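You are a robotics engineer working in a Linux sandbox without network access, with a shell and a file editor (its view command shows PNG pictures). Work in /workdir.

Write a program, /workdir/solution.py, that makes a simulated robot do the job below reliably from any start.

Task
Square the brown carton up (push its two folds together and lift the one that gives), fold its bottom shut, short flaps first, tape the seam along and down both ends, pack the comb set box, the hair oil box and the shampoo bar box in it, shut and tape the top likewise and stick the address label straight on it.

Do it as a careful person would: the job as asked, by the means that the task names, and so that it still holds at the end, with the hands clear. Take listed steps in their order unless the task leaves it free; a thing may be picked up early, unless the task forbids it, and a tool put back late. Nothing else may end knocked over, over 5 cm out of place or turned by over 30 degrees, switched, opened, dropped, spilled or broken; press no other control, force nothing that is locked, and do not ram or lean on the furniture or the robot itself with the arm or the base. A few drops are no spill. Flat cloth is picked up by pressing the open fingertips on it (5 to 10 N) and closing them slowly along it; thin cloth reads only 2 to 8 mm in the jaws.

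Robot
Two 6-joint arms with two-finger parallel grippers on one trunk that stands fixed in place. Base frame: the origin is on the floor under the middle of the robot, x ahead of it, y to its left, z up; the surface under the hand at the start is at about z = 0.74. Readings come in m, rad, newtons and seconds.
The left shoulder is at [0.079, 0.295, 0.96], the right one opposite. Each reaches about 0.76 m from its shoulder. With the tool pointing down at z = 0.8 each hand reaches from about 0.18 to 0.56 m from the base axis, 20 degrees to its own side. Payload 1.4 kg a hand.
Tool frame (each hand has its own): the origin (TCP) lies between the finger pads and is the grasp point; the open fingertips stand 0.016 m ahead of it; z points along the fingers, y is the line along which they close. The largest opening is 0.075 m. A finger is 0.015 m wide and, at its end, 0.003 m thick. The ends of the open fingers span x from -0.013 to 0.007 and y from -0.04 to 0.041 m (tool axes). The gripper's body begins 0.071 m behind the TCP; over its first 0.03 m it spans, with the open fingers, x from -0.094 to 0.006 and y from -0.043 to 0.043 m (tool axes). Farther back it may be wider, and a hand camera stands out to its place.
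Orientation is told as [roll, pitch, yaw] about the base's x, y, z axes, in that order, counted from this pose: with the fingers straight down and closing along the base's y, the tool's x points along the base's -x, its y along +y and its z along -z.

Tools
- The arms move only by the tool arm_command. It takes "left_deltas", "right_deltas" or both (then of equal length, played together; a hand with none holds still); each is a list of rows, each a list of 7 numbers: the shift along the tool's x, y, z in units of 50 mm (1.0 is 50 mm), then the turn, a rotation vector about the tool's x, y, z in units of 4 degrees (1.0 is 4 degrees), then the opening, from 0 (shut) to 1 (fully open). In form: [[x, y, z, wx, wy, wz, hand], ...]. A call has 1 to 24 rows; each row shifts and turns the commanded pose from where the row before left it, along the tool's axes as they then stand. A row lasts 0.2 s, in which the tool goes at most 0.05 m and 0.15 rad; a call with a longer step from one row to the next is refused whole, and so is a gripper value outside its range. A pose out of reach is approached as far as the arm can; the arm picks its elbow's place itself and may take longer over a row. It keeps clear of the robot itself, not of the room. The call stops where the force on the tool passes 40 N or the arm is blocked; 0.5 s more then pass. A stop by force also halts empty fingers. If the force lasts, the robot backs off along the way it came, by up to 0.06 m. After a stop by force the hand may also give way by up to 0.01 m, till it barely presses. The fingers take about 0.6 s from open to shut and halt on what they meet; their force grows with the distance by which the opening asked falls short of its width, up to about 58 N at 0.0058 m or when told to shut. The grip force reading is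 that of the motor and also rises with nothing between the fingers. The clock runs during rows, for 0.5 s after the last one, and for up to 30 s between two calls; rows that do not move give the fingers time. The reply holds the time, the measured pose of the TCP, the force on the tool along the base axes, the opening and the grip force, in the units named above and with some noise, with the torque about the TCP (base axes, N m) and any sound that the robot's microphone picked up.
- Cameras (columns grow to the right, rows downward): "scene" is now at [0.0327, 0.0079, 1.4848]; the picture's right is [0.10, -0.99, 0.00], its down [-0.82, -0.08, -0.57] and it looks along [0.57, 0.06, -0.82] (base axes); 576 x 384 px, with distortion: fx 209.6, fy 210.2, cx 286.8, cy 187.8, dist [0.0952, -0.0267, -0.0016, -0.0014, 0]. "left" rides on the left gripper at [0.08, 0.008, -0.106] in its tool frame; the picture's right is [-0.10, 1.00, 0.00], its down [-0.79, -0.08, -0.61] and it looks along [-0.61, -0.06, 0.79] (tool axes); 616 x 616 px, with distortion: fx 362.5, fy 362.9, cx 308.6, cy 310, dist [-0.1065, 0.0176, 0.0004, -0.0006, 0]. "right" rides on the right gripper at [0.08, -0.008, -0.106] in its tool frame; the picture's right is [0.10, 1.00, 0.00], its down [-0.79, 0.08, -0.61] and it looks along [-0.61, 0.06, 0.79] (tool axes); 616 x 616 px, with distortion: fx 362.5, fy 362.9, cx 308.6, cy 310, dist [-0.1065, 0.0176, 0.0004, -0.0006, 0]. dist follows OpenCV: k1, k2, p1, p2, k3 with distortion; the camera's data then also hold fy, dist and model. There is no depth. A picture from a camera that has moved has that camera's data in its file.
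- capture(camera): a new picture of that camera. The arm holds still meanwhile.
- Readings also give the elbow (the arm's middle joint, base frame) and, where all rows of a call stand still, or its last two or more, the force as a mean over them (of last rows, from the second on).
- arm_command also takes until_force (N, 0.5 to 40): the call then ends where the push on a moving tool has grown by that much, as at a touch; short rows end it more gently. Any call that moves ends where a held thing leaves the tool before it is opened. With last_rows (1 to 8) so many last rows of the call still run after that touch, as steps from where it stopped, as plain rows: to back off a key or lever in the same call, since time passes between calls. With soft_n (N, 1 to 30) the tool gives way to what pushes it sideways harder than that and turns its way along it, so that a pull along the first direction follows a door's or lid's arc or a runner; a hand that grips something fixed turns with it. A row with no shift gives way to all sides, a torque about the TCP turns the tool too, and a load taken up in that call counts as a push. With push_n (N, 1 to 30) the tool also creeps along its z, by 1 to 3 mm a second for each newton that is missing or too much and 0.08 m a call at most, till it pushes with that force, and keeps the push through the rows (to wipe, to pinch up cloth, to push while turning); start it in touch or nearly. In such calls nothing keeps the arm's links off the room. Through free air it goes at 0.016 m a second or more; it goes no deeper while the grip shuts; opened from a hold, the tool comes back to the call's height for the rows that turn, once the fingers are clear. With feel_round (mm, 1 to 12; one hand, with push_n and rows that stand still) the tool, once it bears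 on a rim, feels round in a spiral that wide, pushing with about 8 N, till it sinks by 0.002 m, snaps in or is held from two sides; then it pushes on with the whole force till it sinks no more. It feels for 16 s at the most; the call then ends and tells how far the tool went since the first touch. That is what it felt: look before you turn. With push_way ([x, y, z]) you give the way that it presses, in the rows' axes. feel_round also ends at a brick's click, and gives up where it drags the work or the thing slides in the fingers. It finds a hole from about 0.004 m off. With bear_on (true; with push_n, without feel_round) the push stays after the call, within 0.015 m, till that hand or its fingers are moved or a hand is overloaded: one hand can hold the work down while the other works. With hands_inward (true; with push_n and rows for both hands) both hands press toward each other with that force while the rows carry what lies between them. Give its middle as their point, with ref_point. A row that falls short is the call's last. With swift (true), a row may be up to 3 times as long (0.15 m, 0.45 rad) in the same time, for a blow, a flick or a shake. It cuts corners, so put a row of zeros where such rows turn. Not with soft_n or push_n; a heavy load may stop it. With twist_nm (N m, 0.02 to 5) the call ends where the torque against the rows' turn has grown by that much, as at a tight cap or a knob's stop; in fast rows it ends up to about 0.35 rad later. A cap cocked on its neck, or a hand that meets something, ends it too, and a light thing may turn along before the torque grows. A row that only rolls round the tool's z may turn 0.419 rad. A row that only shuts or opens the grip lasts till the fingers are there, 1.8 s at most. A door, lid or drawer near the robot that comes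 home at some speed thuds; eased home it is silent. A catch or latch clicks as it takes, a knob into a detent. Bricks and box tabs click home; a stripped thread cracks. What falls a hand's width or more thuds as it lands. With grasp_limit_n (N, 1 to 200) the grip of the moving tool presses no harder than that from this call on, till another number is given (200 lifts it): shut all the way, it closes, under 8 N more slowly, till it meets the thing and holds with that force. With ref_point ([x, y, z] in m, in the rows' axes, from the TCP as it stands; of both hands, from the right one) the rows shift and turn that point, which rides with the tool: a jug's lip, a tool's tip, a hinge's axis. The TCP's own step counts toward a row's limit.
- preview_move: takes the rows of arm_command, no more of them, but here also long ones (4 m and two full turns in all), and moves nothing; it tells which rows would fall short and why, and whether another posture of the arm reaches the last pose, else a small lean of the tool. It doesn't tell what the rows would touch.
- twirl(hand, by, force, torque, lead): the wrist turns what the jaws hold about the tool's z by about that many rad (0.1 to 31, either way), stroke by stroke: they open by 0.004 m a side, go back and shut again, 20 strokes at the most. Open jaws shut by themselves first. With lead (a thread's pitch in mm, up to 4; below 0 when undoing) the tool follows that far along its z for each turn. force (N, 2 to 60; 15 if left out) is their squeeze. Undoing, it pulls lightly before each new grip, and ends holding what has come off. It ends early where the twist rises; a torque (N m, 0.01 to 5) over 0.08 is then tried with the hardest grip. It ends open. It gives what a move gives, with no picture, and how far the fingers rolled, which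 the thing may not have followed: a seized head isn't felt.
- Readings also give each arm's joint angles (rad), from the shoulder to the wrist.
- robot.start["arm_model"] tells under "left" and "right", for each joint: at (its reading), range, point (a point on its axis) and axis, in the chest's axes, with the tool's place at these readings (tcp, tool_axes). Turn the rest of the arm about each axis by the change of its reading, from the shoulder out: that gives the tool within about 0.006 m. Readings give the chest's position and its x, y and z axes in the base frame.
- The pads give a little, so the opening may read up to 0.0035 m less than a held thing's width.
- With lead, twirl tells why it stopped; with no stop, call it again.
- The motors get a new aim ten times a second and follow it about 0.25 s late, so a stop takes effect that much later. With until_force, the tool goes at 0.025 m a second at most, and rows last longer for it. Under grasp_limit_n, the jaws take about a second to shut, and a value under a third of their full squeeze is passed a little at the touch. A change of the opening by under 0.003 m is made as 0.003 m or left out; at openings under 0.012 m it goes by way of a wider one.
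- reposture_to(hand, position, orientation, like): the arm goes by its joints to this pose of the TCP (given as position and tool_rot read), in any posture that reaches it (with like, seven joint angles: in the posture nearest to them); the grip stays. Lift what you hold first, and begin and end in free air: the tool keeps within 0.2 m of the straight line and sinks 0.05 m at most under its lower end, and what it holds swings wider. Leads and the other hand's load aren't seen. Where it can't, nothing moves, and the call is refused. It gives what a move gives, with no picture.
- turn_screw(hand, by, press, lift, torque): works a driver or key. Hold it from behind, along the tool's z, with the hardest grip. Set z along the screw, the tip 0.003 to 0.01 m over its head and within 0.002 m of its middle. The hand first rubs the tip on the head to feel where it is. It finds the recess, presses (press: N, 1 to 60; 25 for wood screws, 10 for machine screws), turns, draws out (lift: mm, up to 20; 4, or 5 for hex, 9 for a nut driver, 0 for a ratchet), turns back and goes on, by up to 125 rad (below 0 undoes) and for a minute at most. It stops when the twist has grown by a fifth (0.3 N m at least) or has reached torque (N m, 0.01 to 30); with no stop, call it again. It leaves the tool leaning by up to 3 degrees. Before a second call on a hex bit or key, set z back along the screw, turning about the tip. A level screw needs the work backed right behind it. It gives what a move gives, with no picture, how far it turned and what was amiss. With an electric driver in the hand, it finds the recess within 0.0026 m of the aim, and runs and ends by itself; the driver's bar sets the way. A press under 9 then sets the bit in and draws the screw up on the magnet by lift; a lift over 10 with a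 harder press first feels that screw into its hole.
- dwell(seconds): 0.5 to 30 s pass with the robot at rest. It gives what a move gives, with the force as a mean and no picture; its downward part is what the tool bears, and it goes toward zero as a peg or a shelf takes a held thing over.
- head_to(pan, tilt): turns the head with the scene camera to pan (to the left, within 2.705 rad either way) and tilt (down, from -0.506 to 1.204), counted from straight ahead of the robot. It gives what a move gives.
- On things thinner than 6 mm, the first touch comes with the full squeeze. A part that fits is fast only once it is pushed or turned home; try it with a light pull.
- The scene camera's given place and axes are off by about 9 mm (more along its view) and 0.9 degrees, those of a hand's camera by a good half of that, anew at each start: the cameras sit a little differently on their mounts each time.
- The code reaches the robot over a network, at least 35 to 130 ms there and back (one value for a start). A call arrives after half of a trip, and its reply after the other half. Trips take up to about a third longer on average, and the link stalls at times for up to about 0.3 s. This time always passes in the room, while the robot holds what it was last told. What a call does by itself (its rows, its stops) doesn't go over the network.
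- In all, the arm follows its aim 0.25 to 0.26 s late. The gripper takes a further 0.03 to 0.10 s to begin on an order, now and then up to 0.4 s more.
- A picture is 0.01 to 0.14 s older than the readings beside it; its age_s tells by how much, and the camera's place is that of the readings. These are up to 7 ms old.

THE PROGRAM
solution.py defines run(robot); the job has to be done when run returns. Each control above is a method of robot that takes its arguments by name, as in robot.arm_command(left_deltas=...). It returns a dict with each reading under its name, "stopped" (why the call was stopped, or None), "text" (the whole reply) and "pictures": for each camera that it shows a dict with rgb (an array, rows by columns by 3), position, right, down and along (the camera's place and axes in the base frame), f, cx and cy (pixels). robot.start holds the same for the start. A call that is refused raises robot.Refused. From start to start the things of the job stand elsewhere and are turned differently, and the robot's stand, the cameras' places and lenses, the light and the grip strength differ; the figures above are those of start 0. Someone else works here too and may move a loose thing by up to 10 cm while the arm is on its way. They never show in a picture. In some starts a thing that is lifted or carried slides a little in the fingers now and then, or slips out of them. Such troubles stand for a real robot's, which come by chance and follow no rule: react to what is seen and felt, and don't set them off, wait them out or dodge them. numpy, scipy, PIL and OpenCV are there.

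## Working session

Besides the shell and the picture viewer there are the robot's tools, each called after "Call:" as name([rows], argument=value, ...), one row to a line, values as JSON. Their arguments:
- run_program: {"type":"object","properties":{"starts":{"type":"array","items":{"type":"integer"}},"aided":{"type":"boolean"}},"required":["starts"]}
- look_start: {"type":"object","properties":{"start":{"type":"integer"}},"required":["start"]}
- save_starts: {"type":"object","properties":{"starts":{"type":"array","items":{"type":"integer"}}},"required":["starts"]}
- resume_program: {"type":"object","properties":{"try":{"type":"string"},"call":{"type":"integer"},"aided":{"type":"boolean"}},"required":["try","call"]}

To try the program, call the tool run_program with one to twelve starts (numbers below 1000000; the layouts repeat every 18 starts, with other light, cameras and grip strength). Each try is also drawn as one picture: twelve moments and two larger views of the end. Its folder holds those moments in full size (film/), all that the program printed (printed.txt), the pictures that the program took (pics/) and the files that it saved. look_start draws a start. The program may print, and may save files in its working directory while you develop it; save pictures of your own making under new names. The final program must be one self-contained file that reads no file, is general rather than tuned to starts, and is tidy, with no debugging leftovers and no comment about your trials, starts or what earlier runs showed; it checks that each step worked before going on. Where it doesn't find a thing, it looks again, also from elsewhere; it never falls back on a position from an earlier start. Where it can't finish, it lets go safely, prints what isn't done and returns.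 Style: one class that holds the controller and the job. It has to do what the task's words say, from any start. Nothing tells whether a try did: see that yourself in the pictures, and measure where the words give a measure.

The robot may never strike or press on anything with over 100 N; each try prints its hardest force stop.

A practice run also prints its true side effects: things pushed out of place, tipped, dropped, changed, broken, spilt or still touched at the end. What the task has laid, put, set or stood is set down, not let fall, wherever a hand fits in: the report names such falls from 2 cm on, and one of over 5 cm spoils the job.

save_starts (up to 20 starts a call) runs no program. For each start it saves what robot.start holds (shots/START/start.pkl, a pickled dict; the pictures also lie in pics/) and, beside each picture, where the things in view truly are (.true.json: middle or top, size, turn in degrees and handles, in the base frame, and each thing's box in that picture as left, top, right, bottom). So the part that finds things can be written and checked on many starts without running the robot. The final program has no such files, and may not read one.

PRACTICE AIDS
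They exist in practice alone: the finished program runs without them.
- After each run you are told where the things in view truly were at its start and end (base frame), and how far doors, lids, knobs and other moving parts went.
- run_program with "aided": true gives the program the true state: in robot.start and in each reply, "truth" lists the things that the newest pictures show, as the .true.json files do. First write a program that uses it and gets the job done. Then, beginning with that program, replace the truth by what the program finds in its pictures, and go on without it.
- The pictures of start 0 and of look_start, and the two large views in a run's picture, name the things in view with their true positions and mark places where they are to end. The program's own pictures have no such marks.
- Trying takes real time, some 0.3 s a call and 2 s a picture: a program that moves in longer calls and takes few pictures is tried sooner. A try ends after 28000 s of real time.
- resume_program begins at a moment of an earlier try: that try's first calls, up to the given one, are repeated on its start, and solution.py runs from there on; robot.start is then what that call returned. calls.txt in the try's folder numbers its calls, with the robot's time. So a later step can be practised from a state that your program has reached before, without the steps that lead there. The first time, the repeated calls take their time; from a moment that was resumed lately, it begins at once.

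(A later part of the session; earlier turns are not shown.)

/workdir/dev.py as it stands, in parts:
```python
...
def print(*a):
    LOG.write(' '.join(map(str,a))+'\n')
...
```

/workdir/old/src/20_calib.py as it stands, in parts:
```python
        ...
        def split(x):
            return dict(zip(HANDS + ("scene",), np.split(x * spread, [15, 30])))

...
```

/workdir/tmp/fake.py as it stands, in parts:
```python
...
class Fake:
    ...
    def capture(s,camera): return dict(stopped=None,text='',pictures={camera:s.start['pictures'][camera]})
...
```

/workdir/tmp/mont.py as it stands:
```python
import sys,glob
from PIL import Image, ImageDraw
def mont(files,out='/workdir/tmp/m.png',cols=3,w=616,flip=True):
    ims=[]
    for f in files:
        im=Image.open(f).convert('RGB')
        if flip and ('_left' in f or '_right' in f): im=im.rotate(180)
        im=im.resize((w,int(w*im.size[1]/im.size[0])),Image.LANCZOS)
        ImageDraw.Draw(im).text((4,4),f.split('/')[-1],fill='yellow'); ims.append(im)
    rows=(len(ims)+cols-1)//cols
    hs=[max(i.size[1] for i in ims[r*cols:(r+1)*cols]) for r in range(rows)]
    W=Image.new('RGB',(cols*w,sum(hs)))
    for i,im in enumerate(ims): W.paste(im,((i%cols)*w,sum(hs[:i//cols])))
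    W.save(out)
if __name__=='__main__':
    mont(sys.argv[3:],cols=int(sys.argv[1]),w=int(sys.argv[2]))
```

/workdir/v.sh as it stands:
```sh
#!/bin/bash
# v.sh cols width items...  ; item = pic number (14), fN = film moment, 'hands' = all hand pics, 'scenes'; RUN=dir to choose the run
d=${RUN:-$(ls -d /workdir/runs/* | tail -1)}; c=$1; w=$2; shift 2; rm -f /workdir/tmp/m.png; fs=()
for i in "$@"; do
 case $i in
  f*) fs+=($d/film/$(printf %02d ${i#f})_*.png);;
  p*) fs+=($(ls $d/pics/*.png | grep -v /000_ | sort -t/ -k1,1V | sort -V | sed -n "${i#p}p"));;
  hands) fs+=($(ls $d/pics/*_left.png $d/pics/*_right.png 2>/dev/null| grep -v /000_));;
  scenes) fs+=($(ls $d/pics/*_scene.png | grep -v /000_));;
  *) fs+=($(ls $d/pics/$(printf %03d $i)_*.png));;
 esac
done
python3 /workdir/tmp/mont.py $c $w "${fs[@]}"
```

View /workdir/runs/080_start48/film.png

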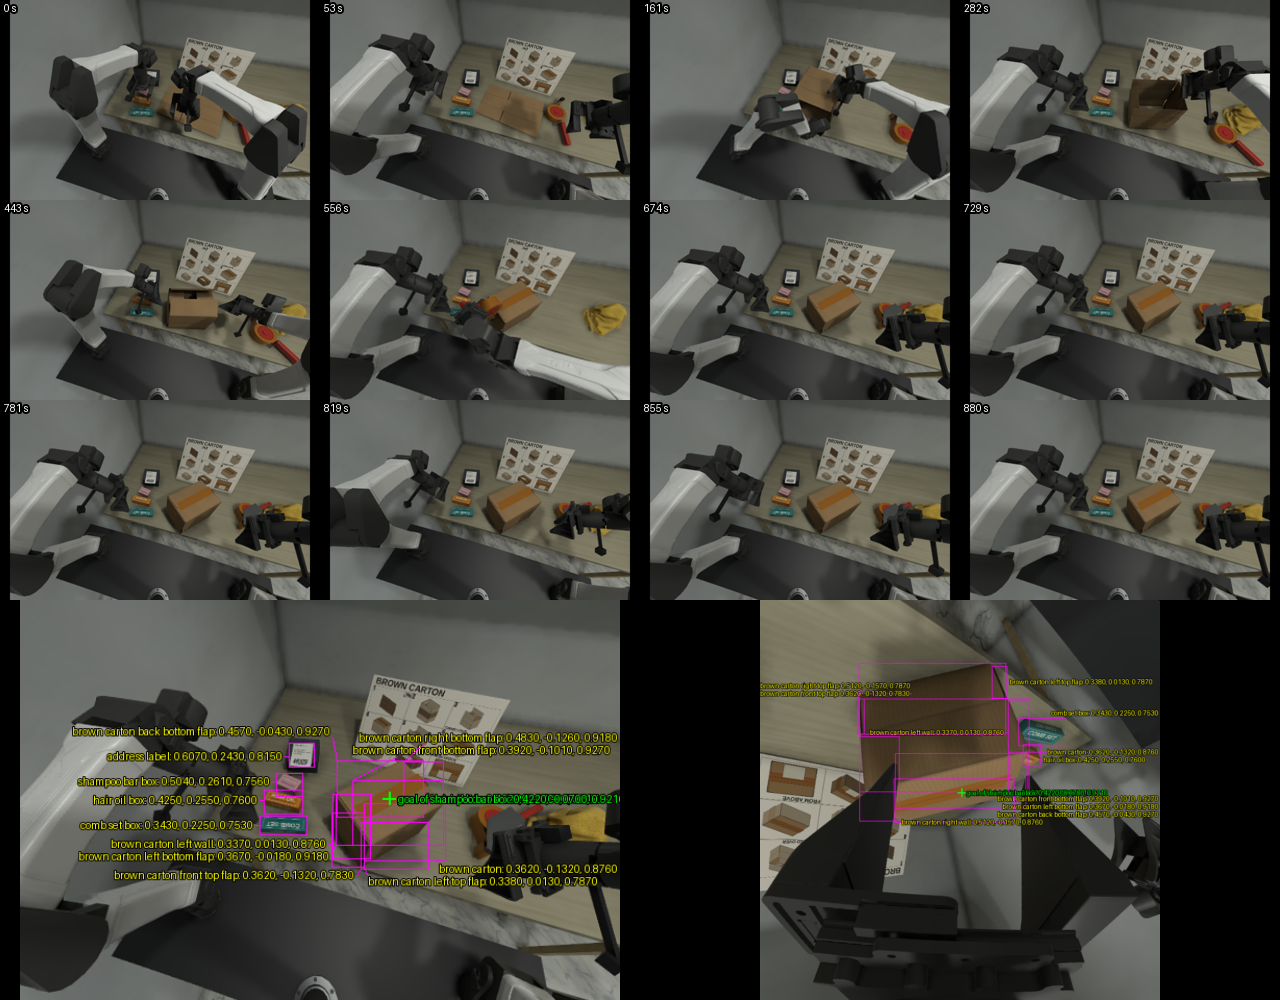

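```bash
cd /workdir && RUN=runs/080_start48 ./v.sh 3 600 f7 f10 f12 627 621 615 && awk '$2>540 && $2<680' runs/080_start48/calls.txt | tr '\n' ';' | cut -c1-3000; ls runs/080_start48/pics | grep png | awk -F_ '$1>380' | tr '\n' ' '
```

```text
406_left.png 407_right.png 408_scene.png 410_left.png 411_right.png 412_scene.png 416_right.png 419_right.png 425_left.png 426_right.png 427_scene.png 431_left.png 432_right.png 433_scene.png 444_left.png 445_right.png 446_scene.png 463_left.png 464_right.png 465_scene.png 469_left.png 470_right.png 471_scene.png 473_left.png 474_right.png 475_scene.png 479_right.png 482_right.png 488_left.png 489_right.png 490_scene.png 494_left.png 495_right.png 496_scene.png 500_left.png 501_right.png 502_scene.png 510_left.png 511_right.png 512_scene.png 514_left.png 515_right.png 516_scene.png 520_right.png 523_right.png 529_left.png 530_right.png 531_scene.png 535_left.png 536_right.png 537_scene.png 541_left.png 542_right.png 543_scene.png 551_left.png 552_right.png 553_scene.png 555_left.png 556_right.png 557_scene.png 561_right.png 564_right.png 570_left.png 571_right.png 572_scene.png 576_left.png 577_right.png 578_scene.png 582_left.png 583_right.png 584_scene.png 592_left.png 593_right.png 594_scene.png 596_left.png 597_right.png 598_scene.png 602_right.png 605_right.png 614_left.png 615_right.png 616_scene.png 620_left.png 621_right.png 622_scene.png 626_left.png 627_right.png 628_scene.png Traceback (most recent call last):
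  File "/workdir/tmp/mont.py", line 16, in <module>
    mont(sys.argv[3:],cols=int(sys.argv[1]),w=int(sys.argv[2]))
    ~~~~^^^^^^^^^^^^^^^^^^^^^^^^^^^^^^^^^^^^^^^^^^^^^^^^^^^^^^^
  File "/workdir/tmp/mont.py", line 6, in mont
    im=Image.open(f).convert('RGB')
       ~~~~~~~~~~^^^
    fp = builtins.open(filename, "rb")
FileNotFoundError: [Errno 2] No such file or directory: 'runs/080_start48/film/12_*.png'
```

View /workdir/tmp/m.png

```text
The path /workdir/tmp/m.png does not exist. Please provide a valid path.
```

```bash
cd /workdir && ls runs/080_start48/film; RUN=runs/080_start48 ./v.sh 3 600 f6 f9 f11 628 622 616 ; sed -n 385,460p runs/080_start48/calls.txt | tr '\n' ';'
```

```text
00_0s.png
01_53s.png
02_161s.png
03_282s.png
04_443s.png
05_556s.png
06_674s.png
07_729s.png
08_781s.png
09_819s.png
10_855s.png
11_880s.png
385 591.1 s capture;386 594.7 s arm_command;387 595.5 s arm_command;388 596.6 s dwell;389 596.7 s capture;390 597.8 s arm_command;391 599.0 s dwell;392 599.0 s capture;393 600.0 s arm_command;394 604.3 s arm_command;395 607.9 s arm_command;396 610.7 s arm_command;397 611.9 s dwell;398 611.9 s capture;399 612.0 s capture;400 612.1 s capture;401 617.6 s arm_command;402 618.6 s arm_command;403 619.7 s dwell;404 619.8 s capture;405 619.9 s capture;406 619.9 s capture;407 620.9 s arm_command;408 622.0 s arm_command;409 622.8 s arm_command;410 623.6 s arm_command;411 624.3 s arm_command;412 625.6 s arm_command;413 626.5 s arm_command;414 628.1 s arm_command;415 631.5 s arm_command;416 632.7 s dwell;417 632.7 s capture;418 632.8 s capture;419 632.9 s capture;420 634.0 s arm_command;421 634.8 s arm_command;422 635.5 s arm_command;423 637.9 s arm_command;424 643.3 s arm_command;425 646.7 s arm_command;426 647.9 s arm_command;427 648.6 s arm_command;428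 649.4 s arm_command;429 650.5 s arm_command;430 651.2 s arm_command;431 652.8 s dwell;432 653.9 s arm_command;433 658.4 s arm_command;434 662.1 s arm_command;435 663.3 s dwell;436 663.3 s capture;437 663.4 s capture;438 663.5 s capture;439 669.7 s arm_command;440 672.3 s arm_command;441 673.4 s dwell;442 673.5 s capture;443 673.5 s capture;444 673.6 s capture;445 675.2 s dwell;446 675.2 s capture;447 675.3 s capture;448 675.4 s capture;449 679.0 s arm_command;450 679.7 s arm_command;451 680.9 s dwell;452 680.9 s capture;453 682.1 s arm_command;454 683.4 s dwell;455 683.4 s capture;456 684.4 s arm_command;457 688.8 s arm_command;458 693.4 s arm_command;459 694.5 s arm_command;460 695.7 s dwell;
```

View /workdir/tmp/m.png

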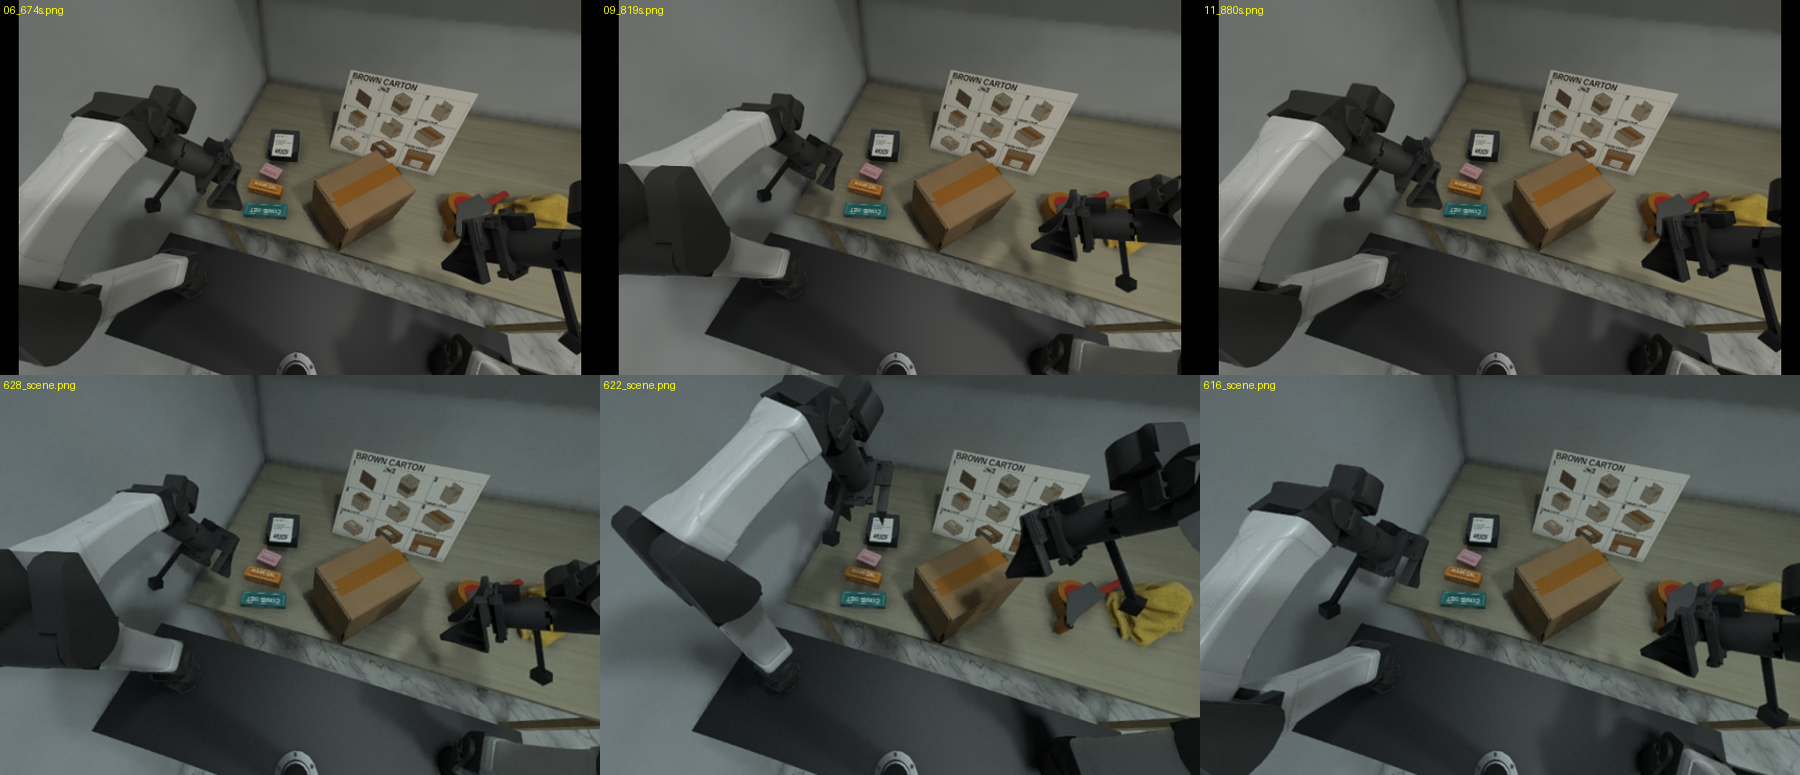

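```bash
cd /workdir && ls runs/080_start48/pics | grep png | awk -F_ '$1>330 && $1<410' | tr '\n' ' '; RUN=runs/080_start48 ./v.sh 4 480 406 407 416 419 444 445 463 464
```

```text
331_left.png 332_right.png 333_scene.png 337_left.png 338_right.png 339_scene.png 352_left.png 353_right.png 354_scene.png 406_left.png 407_right.png 408_scene.png 
```

View /workdir/tmp/m.png

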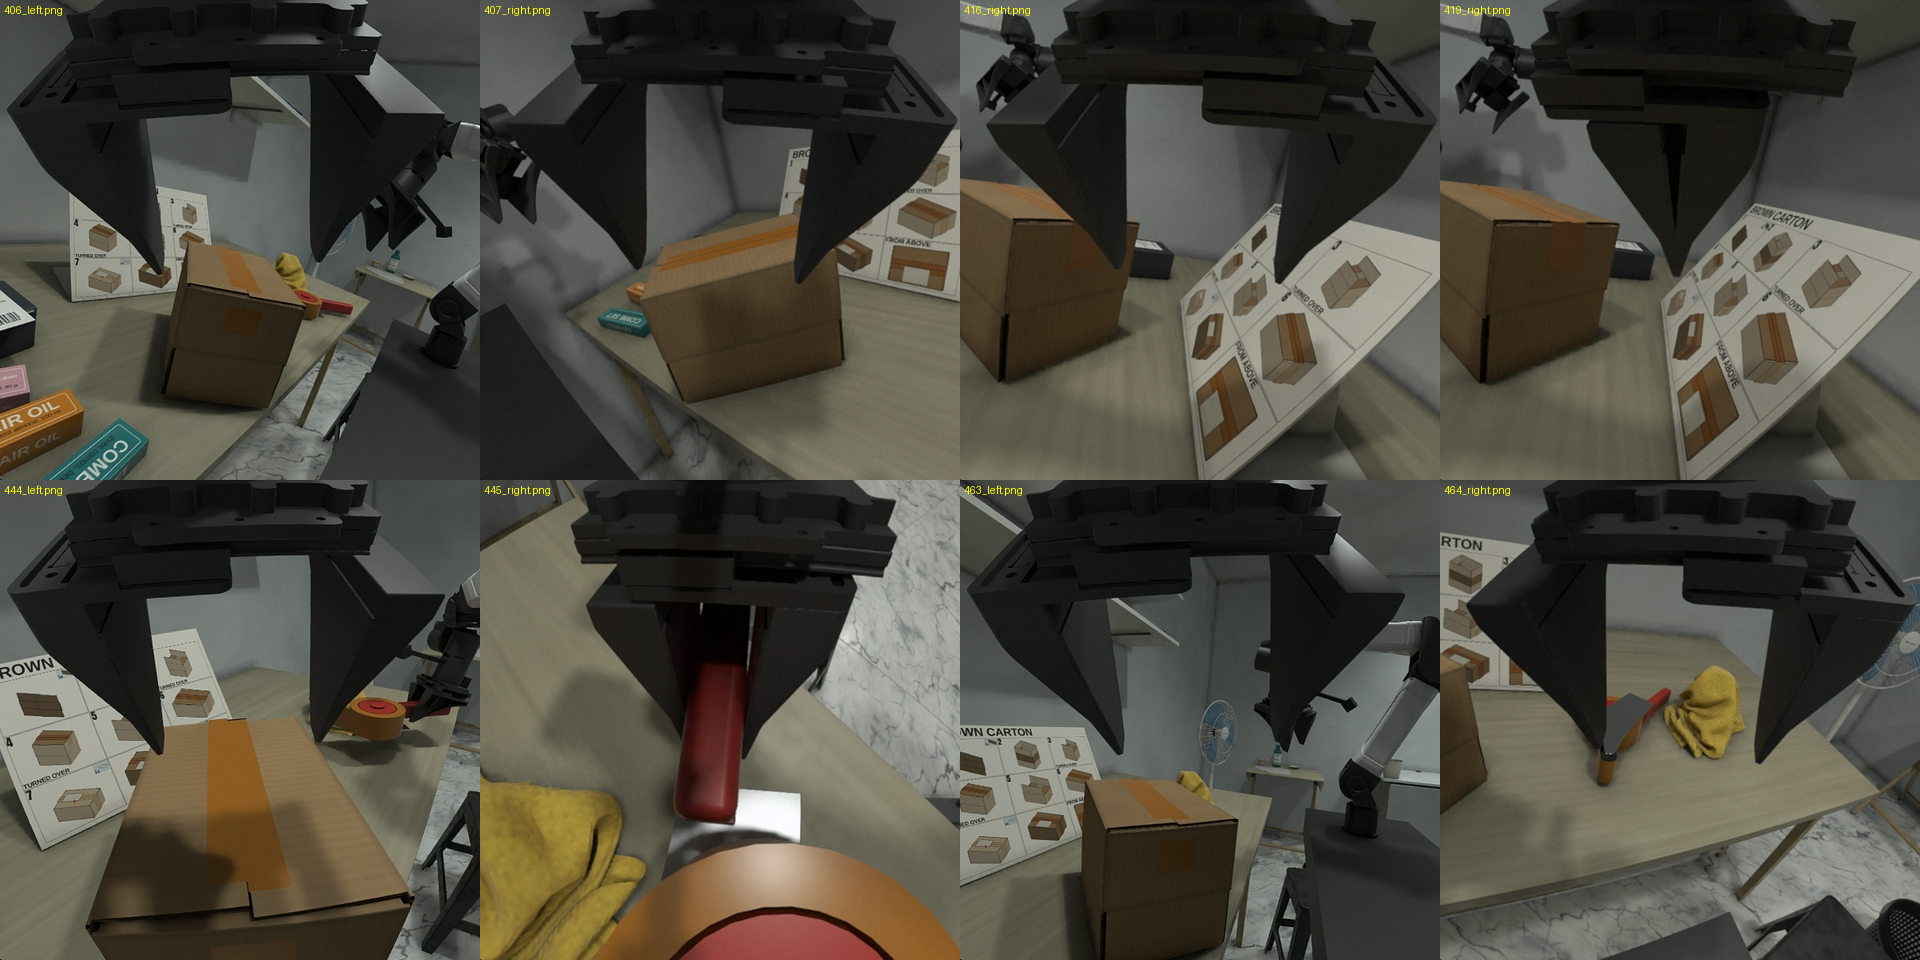

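```bash
cd /workdir && grep -H "left the tool" runs/07[4-9]*/log.txt | grep STOP | cut -c1-220; grep -H "left the tool" runs/080*/printed.txt | cut -c1-200; grep -c . runs/078*/log.txt | head -3; grep -H Trouble runs/078*/log.txt runs/080*/printed.txt | cut -c1-190
```

```text
runs/076_start18/log.txt:   #387 STOP lay+6 stopped in row 24 (right hand): the held thing left the tool; the commanded pose is now the measured one [] {'left': 0.001, 'right': 0.032}
runs/076_start20/log.txt:   #444 STOP take_box+18 stopped in row 4 (left hand): the held thing left the tool; the commanded pose is now the measured one [] {'left': 0.005, 'right': 0.001}
runs/076_start23/log.txt:   #1102 STOP take_gun+17 stopped in row 5 (right hand): the held thing left the tool; the commanded pose is now the measured one [] {'left': 0.003, 'right': 0.008}
runs/078_start30/log.txt:   #466 STOP take_box+18 stopped in row 4 (left hand): the held thing left the tool; the commanded pose is now the measured one [] {'left': 0.006, 'right': 0.003}
runs/078_start42/log.txt:   #922 STOP take_gun+17 stopped in row 5 (right hand): the held thing left the tool; the commanded pose is now the measured one [] {'left': 0.001, 'right': 0.014}
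runs/080_start46/printed.txt:Trouble in trying to lay the gun ready: the arms were stopped (stopped in row 5 (right hand): the held thing left the tool).
runs/080_start48/printed.txt:Trouble in trying to tape the seam: the arms were stopped (stopped in row 1 (right hand): the held thing left the tool).
runs/080_start51/printed.txt:Trouble in trying to tape the seam: the arms were stopped (stopped in row 12 (right hand): the held thing left the tool).
runs/080_start51/printed.txt:Trouble in trying to pack the hair oil box: the arms were stopped (stopped in row 6 (left hand): the held thing left the tool).
runs/080_start55/printed.txt:Trouble in trying to pack the shampoo bar box: the arms were stopped (stopped in row 4 (left hand): the held thing left the tool).
runs/078_start30/log.txt:499
runs/078_start32/log.txt:431
runs/078_start33/log.txt:446
runs/078_start30/log.txt:Trouble in trying to pack the comb set box: the arms were stopped (stopped in row 4 (left hand): the held thing left the tool).
runs/078_start34/log.txt:Trouble in trying to bend the left flap: the left flap jams.
runs/078_start39/log.txt:Trouble in trying to pack the shampoo bar box: the shampoo bar box has been moved.
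runs/078_start42/log.txt:Trouble in trying to put the gun back: the arms were stopped (stopped in row 5 (right hand): the held thing left the tool).
runs/078_start44/log.txt:Trouble in trying to stick the label on: the arms were stopped (left hand out of reach, approached as far as the arm can: row 1 (row 1: the arm can't take that pose 
runs/078_start49/log.txt:Trouble in trying to pack the shampoo bar box: the shampoo bar box has been moved.
runs/080_start43/printed.txt:Trouble in trying to pack the hair oil box: the hair oil box has been moved.
runs/080_start43/printed.txt:Trouble in trying to pack the shampoo bar box: the shampoo bar box has been moved.
runs/080_start46/printed.txt:Trouble in trying to lay the gun ready: the arms were stopped (stopped in row 5 (right hand): the held thing left the tool).
runs/080_start46/printed.txt:Trouble in trying to tape the seam: the arms were stopped (right hand out of reach, approached as far as the arm can: row 9 (row 9: the arm would meet the other 
runs/080_start46/printed.txt:Trouble in trying to pack the hair oil box: the hair oil box has been moved.
runs/080_start48/printed.txt:Trouble in trying to tape the seam: the arms were stopped (stopped in row 1 (right hand): the held thing left the tool).
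runs/080_start48/printed.txt:Trouble in trying to tape the seam: the gun is not to be found.
runs/080_start48/printed.txt:Trouble in trying to tape the seam: the gun is not to be found.
runs/080_start48/printed.txt:Trouble in trying to tape the seam: the gun is not to be found.
runs/080_start51/printed.txt:Trouble in trying to tape the seam: the arms were stopped (stopped in row 12 (right hand): the held thing left the tool).
runs/080_start51/printed.txt:Trouble in trying to pack the hair oil box: the arms were stopped (stopped in row 6 (left hand): the held thing left the tool).
runs/080_start51/printed.txt:Trouble in trying to pack the shampoo bar box: there is no room for it.
runs/080_start51/printed.txt:Trouble in trying to pack the shampoo bar box: there is no room for it.
runs/080_start51/printed.txt:Trouble in trying to pack the shampoo bar box: there is no room for it.
runs/080_start51/printed.txt:Trouble in trying to pack the shampoo bar box: there is no room for it.
runs/080_start51/printed.txt:Trouble in trying to pack the shampoo bar box: there is no room for it.
runs/080_start51/printed.txt:Trouble in trying to put the gun back: there is no room for it.
runs/080_start51/printed.txt:Trouble in trying to put the gun back: there is no room for it.
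runs/080_start51/printed.txt:Trouble in trying to put the gun back: there is no room for it.
runs/080_start51/printed.txt:Trouble in trying to put the gun back: there is no room for it.
runs/080_start51/printed.txt:Trouble in trying to put the gun back: there is no room for it.
runs/080_start54/printed.txt:Trouble in trying to tape the seam: the arms were stopped (right hand out of reach, approached as far as the arm can: row 4 (row 4: the arm would meet the other 
runs/080_start55/printed.txt:Trouble in trying to pack the hair oil box: there is no gap beside the hair oil box.
runs/080_start55/printed.txt:Trouble in trying to pack the shampoo bar box: the arms were stopped (stopped in row 4 (left hand): the held thing left the tool).
```

View /workdir/runs/080_start51/film.png

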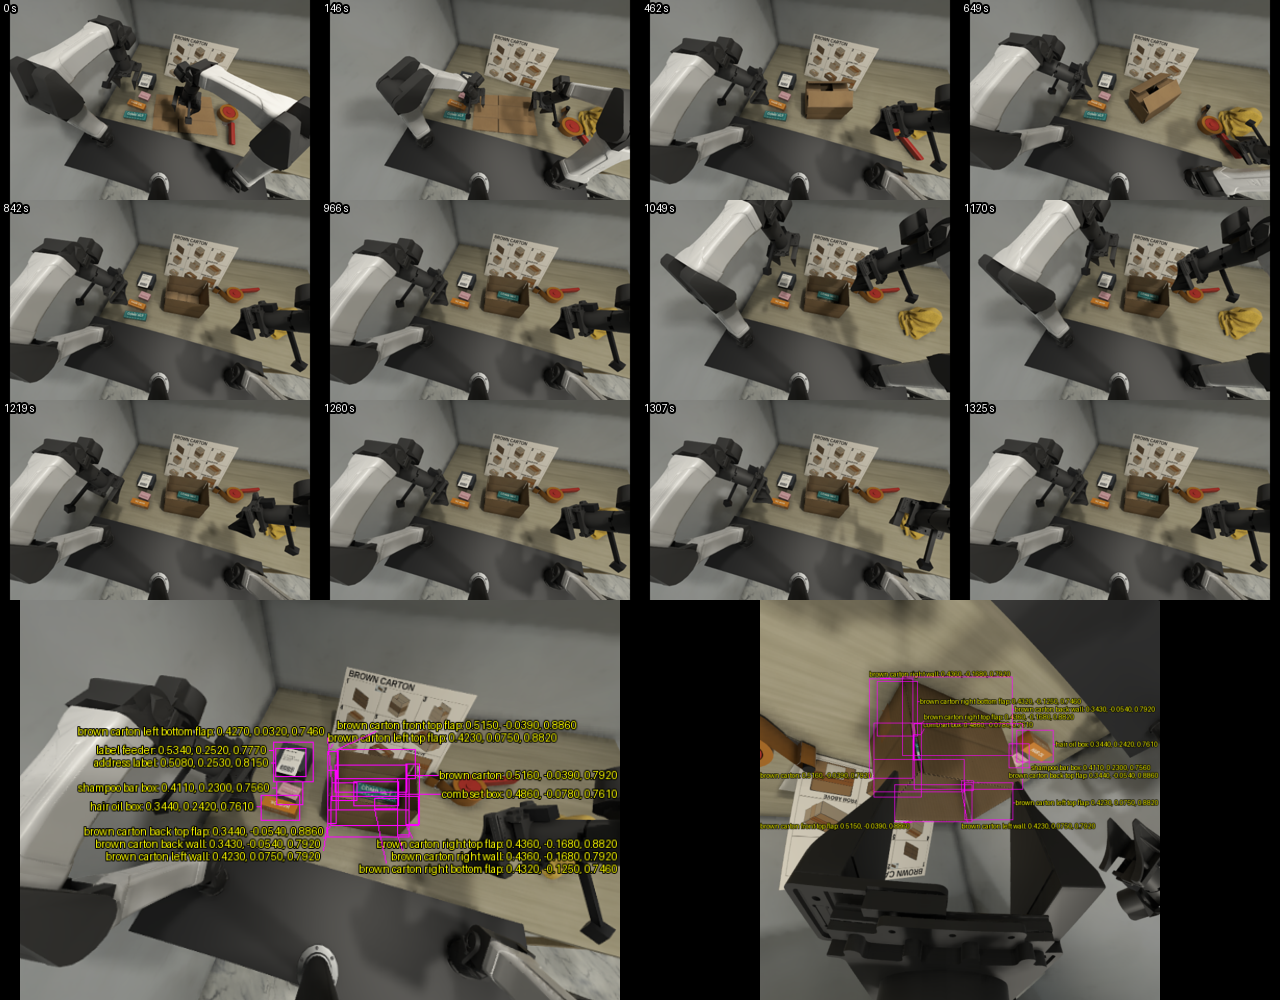

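```bash
cd /workdir && cat build.sh final.sh && awk '$2>560 && $2<800' runs/080_start51/calls.txt | awk '{printf "%s %s %s;", $1,$2,substr($4,1,3)}'; cat > solution.py <<'EOF'
import numpy as np
def run(robot):
    s=robot.start
    print(s['text'][:1500])
    for i in range(3):
        for cam in ('right','scene','left')[:3 if i==0 else 1]:
            r=robot.capture(camera=cam)
            for t in r.get('truth',[]):
                if 'gun' in t['name']: print(cam,t)
        print(r['right_position'],r['right_tool_rot'],r['right_gripper_width'],r['right_grasp_force'])
        r=robot.dwell(seconds=2)
        print(r['stopped'],r['right_gripper_width'],r['right_grasp_force'],[l for l in r['text'].split('\n') if 'heard' in l])
EOF
```

```text
#!/bin/bash
# usage: build.sh exp/file.py  -> solution.py for development
cd /workdir
cat src/[0-8]*.py > lib.py
cat lib.py dev.py $1 > solution.py
python3 -c "import ast;ast.parse(open('solution.py').read())"
#!/bin/bash
# the clean program
cd /workdir; cat src/[0-9]*.py > solution.py; python3 -c "import ast;ast.parse(open('solution.py').read())"
380 560.3 arm;381 561.3 arm;382 565.5 arm;383 568.5 arm;384 571.4 arm;385 572.6 arm;386 574.4 arm;387 576.9 arm;388 578.4 arm;389 579.8 arm;390 580.7 arm;391 581.6 arm;392 582.8 arm;393 586.9 arm;394 588.2 arm;395 589.2 arm;396 594.9 arm;397 600.2 arm;398 601.6 arm;399 602.6 arm;400 603.3 arm;401 604.5 arm;402 605.2 arm;403 606.2 arm;404 607.4 arm;405 608.1 arm;406 613.5 arm;407 618.1 arm;408 619.3 dwe;409 619.3 cap;410 619.4 cap;411 619.5 cap;412 621.0 dwe;413 621.1 cap;414 621.2 cap;415 621.2 cap;416 625.2 arm;417 626.0 arm;418 627.1 dwe;419 627.2 cap;420 628.4 arm;421 629.5 dwe;422 629.6 cap;423 630.6 arm;424 634.8 arm;425 637.5 arm;426 640.0 arm;427 641.2 dwe;428 641.2 cap;429 641.3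 cap;430 641.4 cap;431 647.0 arm;432 647.9 arm;433 649.1 dwe;434 649.1 cap;435 649.2 cap;436 649.3 cap;437 650.2 arm;438 651.0 arm;439 651.7 arm;440 652.5 arm;441 653.2 arm;442 654.4 arm;443 655.2 arm;444 655.9 arm;445 656.7 arm;446 657.4 arm;447 658.2 arm;448 659.2 arm;449 660.7 arm;450 664.3 arm;451 665.4 dwe;452 665.5 cap;453 665.6 cap;454 665.6 cap;455 666.8 arm;456 667.6 arm;457 668.4 arm;458 669.1 arm;459 669.9 arm;460 672.2 arm;461 677.8 arm;462 683.1 arm;463 684.7 arm;464 685.9 arm;465 686.6 arm;466 687.4 arm;467 688.1 arm;468 688.9 arm;469 690.1 arm;470 691.2 arm;471 693.4 arm;472 694.6 arm;473 696.1 arm;474 697.7 arm;475 698.9 arm;476 700.2 arm;477 703.4 arm;478 704.1 arm;479 705.1 arm;480 709.3 arm;481 712.3 arm;482 715.2 arm;483 716.4 arm;484 718.2 arm;485 720.7 arm;486 721.7 arm;487 722.5 arm;488 723.7 arm;489 727.8 arm;490 729.2 arm;491 730.2 arm;492 735.9 arm;493 738.7 arm;494 739.5 arm;495 741.0 dwe;496 743.9 arm;497 745.3 arm;498 746.4 dwe;499 746.5 cap;500 746.5 cap;501 746.6 cap;502 751.7 arm;503 754.3 arm;504 755.4 dwe;505 755.5 cap;506 755.5 cap;507 755.6 cap;508 757.1 dwe;509 757.2 cap;510 757.3 cap;511 757.3 cap;512 761.5 arm;513 762.2 arm;514 763.4 dwe;515 763.4 cap;516 764.6 arm;517 765.7 dwe;518 765.8 cap;519 766.8 arm;520 771.0 arm;521 777.7 arm;522 781.7 arm;523 782.9 dwe;524 782.9 cap;525 783.0 cap;526 783.1 cap;527 784.2 arm;528 785.0 arm;529 785.8 arm;530 786.5 arm;531 787.5 arm;532 788.5 arm;533 789.4 arm;534 793.2 arm;535 798.6 arm;
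```

Call:
resume_program(try="080_start48", call=427, aided=true)

```text
start 48: the program crashed; ended at 649 s after 3 calls; force stops 0; side effects: post carton back bottom is still touched; post carton front bottom is still touched; post gun is still touched; picture: runs/081_start48/film.png
truly, at the start (base frame, m): brown carton middle [0.49, -0.001, 0.742], turned -99.0 degrees; comb set box middle [0.343, 0.225, 0.753], turned 102.0 degrees; brown carton inside top [0.446, 0.007, 0.828], turned -99.0 degrees; hair oil box middle [0.425, 0.255, 0.76], turned -90.0 degrees; shampoo bar box middle [0.504, 0.261, 0.756], turned -101.0 degrees; address label middle [0.607, 0.243, 0.815], turned -79.0 degrees; brown carton front bottom flap middle [0.398, 0.014, 0.742], turned to 0.0 degrees (shut 90.0, open 0.0); brown carton left bottom flap middle [0.407, 0.048, 0.749], turned to 0.0 degrees (shut 90.0, open 0.0); brown carton back bottom flap middle [0.371, -0.153, 0.752], turned to 0.0 degrees (shut 90.0, open 0.0); brown carton left wall middle [0.496, 0.034, 0.749], turned to 2.0 degrees (shut 90.0, open 0.0); brown carton back wall middle [0.463, -0.168, 0.752], turned to 178.0 degrees (shut 90.0, open 0.0); label feeder middle [0.633, 0.248, 0.777], turned -79.0 degrees; brown carton left top flap middle [0.585, 0.02, 0.749], turned to 0.0 degrees (shut 90.0, open 0.0); brown carton front top flap middle [0.583, -0.016, 0.742], turned to 0.0 degrees (shut 90.0, open 0.0); brown carton back top flap middle [0.556, -0.183, 0.752], turned to 0.0 degrees (shut 90.0, open 0.0); red tape gun middle [0.462, -0.373, 0.769], turned 9.0 degrees
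truly, at the end (base frame, m): brown carton middle [0.362, -0.132, 0.876], turned -44.0 degrees; comb set box middle [0.343, 0.225, 0.753], turned 102.0 degrees; brown carton inside top [0.423, -0.07, 0.921], turned -44.0 degrees; hair oil box middle [0.425, 0.255, 0.76], turned -90.0 degrees; shampoo bar box middle [0.504, 0.261, 0.756], turned -101.0 degrees; address label middle [0.607, 0.243, 0.815], turned -79.0 degrees; brown carton left bottom flap middle [0.367, -0.018, 0.918], turned to 97.4 degrees (shut 90.0, open 0.0); brown carton left wall middle [0.337, 0.013, 0.876], turned to 87.8 degrees (shut 90.0, open 0.0); red tape gun middle [0.552, -0.202, 1.006], turned -34.0 degrees; brown carton front bottom flap middle [0.392, -0.101, 0.927], turned to 90.4 degrees (shut 90.0, open 0.0); brown carton back bottom flap middle [0.457, -0.043, 0.927], turned to 89.9 degrees (shut 90.0, open 0.0); brown carton back wall middle [0.488, -0.012, 0.876], turned to 92.2 degrees (shut 90.0, open 0.0); brown carton left top flap middle [0.338, 0.013, 0.787], turned to 0.2 degrees (shut 90.0, open 0.0); brown carton right bottom flap middle [0.483, -0.126, 0.918], turned to 96.8 degrees (shut 90.0, open 0.0); brown carton front top flap middle [0.362, -0.132, 0.783], turned to -0.2 degrees (shut 90.0, open 0.0); carton leaflet middle [0.774, -0.152, 0.873], turned -98.0 degrees
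truly, parts that move: brown carton front bottom flap turns from 90 (shut) to 0 (open) degrees: 0 at the start, 0 to 90.6 on the way, 90.4 at the end; brown carton left bottom flap turns from 90 (shut) to 0 (open) degrees: 0 at the start, -0.3 to 160.9 on the way, 97.4 at the end; brown carton back bottom flap turns from 90 (shut) to 0 (open) degrees: 0 at the start, -11.3 to 89.9 on the way, 89.9 at the end; brown carton left wall turns from 90 (shut) to 0 (open) degrees: 2 at the start, 2 to 133.8 on the way, 87.8 at the end; brown carton back wall turns from 90 (shut) to 0 (open) degrees: 178 at the start, 46.2 to 178 on the way, 92.2 at the end; brown carton left top flap turns from 90 (shut) to 0 (open) degrees: 0 at the start, 0 to 0.2 on the way, 0.2 at the end; brown carton front top flap turns from 90 (shut) to 0 (open) degrees: 0 at the start, -7.1 to 2.4 on the way, -0.2 at the end; brown carton back top flap turns from 90 (shut) to 0 (open) degrees: 0 at the start, 0 to 2.5 on the way, 1.7 at the end
time_s: 648.6
left_position: [0.3485, -0.0015, 0.9437]
left_tool_rot: [-0.021, -0.405, -0.806]
left_contact_force: [-1.9, 2.2, 19.7]
left_torque: [-0.01, 0.05, 0.01]
left_gripper_width: 0.0599
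left_grasp_force: 0.0
left_joint angles: [0.799, 0.356, 0.0, 1.555, 0.826, 1.546, -0.007]
left_elbow: [0.138, 0.2202, 1.2071]
right_position: [0.5377, -0.1746, 1.0718]
right_tool_rot: [-0.417, -1.312, 1.163]
right_contact_force: [2.2, 0.8, -3.8]
right_torque: [0.09, 0.08, 0.04]
right_gripper_width: 0.0219
right_grasp_force: 52.6
right_joint angles: [0.075, 0.094, 0.0, 1.909, -0.138, 0.934, -0.284]
right_elbow: [0.1051, -0.2971, 1.2231]
right joints allow a turn about the tool's z of: [2.269, -1.745]
chest position: [-0.0002, 0.0, 0.9599]
chest axes: [[1.0, 0.0, 0.0002], [0.0, 1.0, -0.0001], [-0.0002, 0.0001, 1.0]]
head pan, tilt: [0.269, 0.995]
right {'name': 'red tape gun', 'centre': [0.552, -0.202, 1.006], 'size': [0.307, 0.125, 0.058], 'yaw': -34.0, 'tilt': 92, 'foot_top_z': [0.844, 1.168], 'handles': [[0.529, -0.182, 1.096]]}
scene {'name': 'red tape gun', 'centre': [0.552, -0.202, 1.006], 'size': [0.307, 0.125, 0.058], 'yaw': -34.0, 'tilt': 92, 'foot_top_z': [0.844, 1.168], 'handles': [[0.529, -0.182, 1.096]]}
left {'name': 'red tape gun', 'centre': [0.552, -0.202, 1.006], 'size': [0.307, 0.125, 0.058], 'yaw': -34.0, 'tilt': 92, 'foot_top_z': [0.844, 1.168], 'handles': [[0.529, -0.182, 1.096]]}
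Traceback (most recent call last):
  File "solution.py", line 10, in run
    print(r['right_position'],r['right_tool_rot'],r['right_gripper_width'],r['right_grasp_force'])
          ~^^^^^^^^^^^^^^^^^^
KeyError: 'right_position'
```

```bash
cd /workdir && cat > solution.py <<'EOF'
import numpy as np
def run(robot):
    for i in range(8):
        r=robot.dwell(seconds=0.5)
        print(r['time_s'],r['stopped'],r['right_gripper_width'],r['right_grasp_force'],[l for l in r['text'].split('\n') if 'heard' in l])
        r=robot.capture(camera='scene')
        for t in r.get('truth',[]):
            if 'gun' in t['name']: print(t)
EOF
RUN=runs/081_start48 ./v.sh 3 600 p1 p2 p3
```

```text
(no output)
```

View /workdir/tmp/m.png

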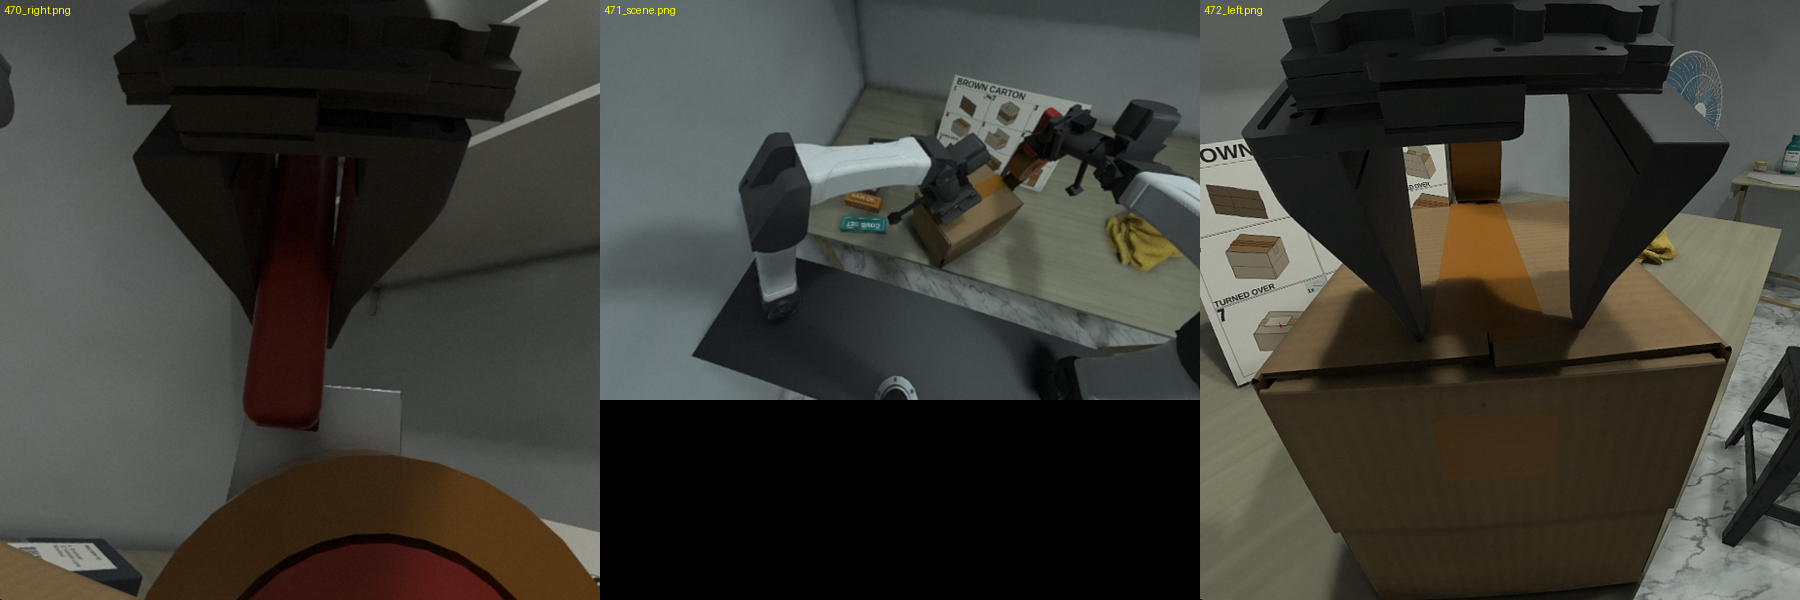

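Call:
resume_program(try="080_start48", call=427, aided=true)

```text
start 48: the program ran to its end; ended at 657 s after 16 calls; force stops 0; side effects: post carton back bottom is still touched; post carton front bottom is still touched; post gun is still touched; picture: runs/082_start48/film.png
truly, at the start (base frame, m): brown carton middle [0.49, -0.001, 0.742], turned -99.0 degrees; comb set box middle [0.343, 0.225, 0.753], turned 102.0 degrees; brown carton inside top [0.446, 0.007, 0.828], turned -99.0 degrees; hair oil box middle [0.425, 0.255, 0.76], turned -90.0 degrees; shampoo bar box middle [0.504, 0.261, 0.756], turned -101.0 degrees; address label middle [0.607, 0.243, 0.815], turned -79.0 degrees; brown carton front bottom flap middle [0.398, 0.014, 0.742], turned to 0.0 degrees (shut 90.0, open 0.0); brown carton left bottom flap middle [0.407, 0.048, 0.749], turned to 0.0 degrees (shut 90.0, open 0.0); brown carton back bottom flap middle [0.371, -0.153, 0.752], turned to 0.0 degrees (shut 90.0, open 0.0); brown carton left wall middle [0.496, 0.034, 0.749], turned to 2.0 degrees (shut 90.0, open 0.0); brown carton back wall middle [0.463, -0.168, 0.752], turned to 178.0 degrees (shut 90.0, open 0.0); label feeder middle [0.633, 0.248, 0.777], turned -79.0 degrees; brown carton left top flap middle [0.585, 0.02, 0.749], turned to 0.0 degrees (shut 90.0, open 0.0); brown carton front top flap middle [0.583, -0.016, 0.742], turned to 0.0 degrees (shut 90.0, open 0.0); brown carton back top flap middle [0.556, -0.183, 0.752], turned to 0.0 degrees (shut 90.0, open 0.0); red tape gun middle [0.462, -0.373, 0.769], turned 9.0 degrees
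truly, at the end (base frame, m): brown carton middle [0.362, -0.132, 0.876], turned -44.0 degrees; comb set box middle [0.343, 0.225, 0.753], turned 102.0 degrees; brown carton inside top [0.423, -0.07, 0.921], turned -44.0 degrees; hair oil box middle [0.425, 0.255, 0.76], turned -90.0 degrees; shampoo bar box middle [0.504, 0.261, 0.756], turned -101.0 degrees; address label middle [0.607, 0.243, 0.815], turned -79.0 degrees; brown carton left bottom flap middle [0.367, -0.018, 0.918], turned to 97.4 degrees (shut 90.0, open 0.0); brown carton left wall middle [0.337, 0.013, 0.876], turned to 87.8 degrees (shut 90.0, open 0.0); red tape gun middle [0.552, -0.202, 1.006], turned -33.0 degrees; brown carton front bottom flap middle [0.392, -0.101, 0.927], turned to 90.4 degrees (shut 90.0, open 0.0); brown carton back bottom flap middle [0.457, -0.043, 0.927], turned to 90.0 degrees (shut 90.0, open 0.0); brown carton back wall middle [0.488, -0.012, 0.876], turned to 92.2 degrees (shut 90.0, open 0.0); brown carton left top flap middle [0.338, 0.013, 0.787], turned to 0.2 degrees (shut 90.0, open 0.0); brown carton right bottom flap middle [0.483, -0.126, 0.918], turned to 96.8 degrees (shut 90.0, open 0.0); brown carton front top flap middle [0.362, -0.132, 0.783], turned to -0.2 degrees (shut 90.0, open 0.0); carton leaflet middle [0.774, -0.152, 0.873], turned -98.0 degrees
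truly, parts that move: brown carton front bottom flap turns from 90 (shut) to 0 (open) degrees: 0 at the start, 0 to 90.4 on the way, 90.4 at the end; brown carton left bottom flap turns from 90 (shut) to 0 (open) degrees: 0 at the start, 0 to 97.4 on the way, 97.4 at the end; brown carton back bottom flap turns from 90 (shut) to 0 (open) degrees: 0 at the start, 0 to 90 on the way, 90 at the end; brown carton left wall turns from 90 (shut) to 0 (open) degrees: 2 at the start, 2 to 87.8 on the way, 87.8 at the end; brown carton back wall turns from 90 (shut) to 0 (open) degrees: 178 at the start, 92.2 to 178 on the way, 92.2 at the end; brown carton left top flap turns from 90 (shut) to 0 (open) degrees: 0 at the start, 0 to 0.2 on the way, 0.2 at the end; brown carton front top flap turns from 90 (shut) to 0 (open) degrees: 0 at the start, -0.2 to 0 on the way, -0.2 at the end; brown carton back top flap turns from 90 (shut) to 0 (open) degrees: 0 at the start, 0 to 0 on the way, 0 at the end
649.6 None 0.0219 53.2 []
{'name': 'red tape gun', 'centre': [0.552, -0.202, 1.006], 'size': [0.307, 0.125, 0.058], 'yaw': -34.0, 'tilt': 92, 'foot_top_z': [0.844, 1.168], 'handles': [[0.529, -0.182, 1.096]]}
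650.8 None 0.0219 53.6 []
{'name': 'red tape gun', 'centre': [0.552, -0.202, 1.006], 'size': [0.307, 0.125, 0.058], 'yaw': -34.0, 'tilt': 92, 'foot_top_z': [0.844, 1.168], 'handles': [[0.529, -0.182, 1.096]]}
651.9 None 0.0219 52.2 []
{'name': 'red tape gun', 'centre': [0.552, -0.202, 1.006], 'size': [0.307, 0.125, 0.058], 'yaw': -34.0, 'tilt': 92, 'foot_top_z': [0.845, 1.168], 'handles': [[0.529, -0.182, 1.096]]}
653.0 None 0.0219 52.7 []
{'name': 'red tape gun', 'centre': [0.552, -0.202, 1.006], 'size': [0.307, 0.125, 0.058], 'yaw': -34.0, 'tilt': 92, 'foot_top_z': [0.845, 1.168], 'handles': [[0.528, -0.182, 1.096]]}
654.1 None 0.0219 52.7 []
{'name': 'red tape gun', 'centre': [0.552, -0.202, 1.006], 'size': [0.307, 0.125, 0.058], 'yaw': -34.0, 'tilt': 92, 'foot_top_z': [0.845, 1.168], 'handles': [[0.528, -0.182, 1.096]]}
655.2 None 0.0219 53.1 []
{'name': 'red tape gun', 'centre': [0.552, -0.202, 1.006], 'size': [0.307, 0.125, 0.058], 'yaw': -34.0, 'tilt': 92, 'foot_top_z': [0.845, 1.168], 'handles': [[0.528, -0.182, 1.096]]}
656.3 None 0.0219 53.3 []
{'name': 'red tape gun', 'centre': [0.552, -0.202, 1.006], 'size': [0.307, 0.125, 0.058], 'yaw': -33.0, 'tilt': 92, 'foot_top_z': [0.845, 1.168], 'handles': [[0.528, -0.182, 1.096]]}
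657.4 None 0.0219 52.9 []
{'name': 'red tape gun', 'centre': [0.552, -0.202, 1.006], 'size': [0.307, 0.125, 0.058], 'yaw': -33.0, 'tilt': 92, 'foot_top_z': [0.845, 1.168], 'handles': [[0.528, -0.182, 1.096]]}
```

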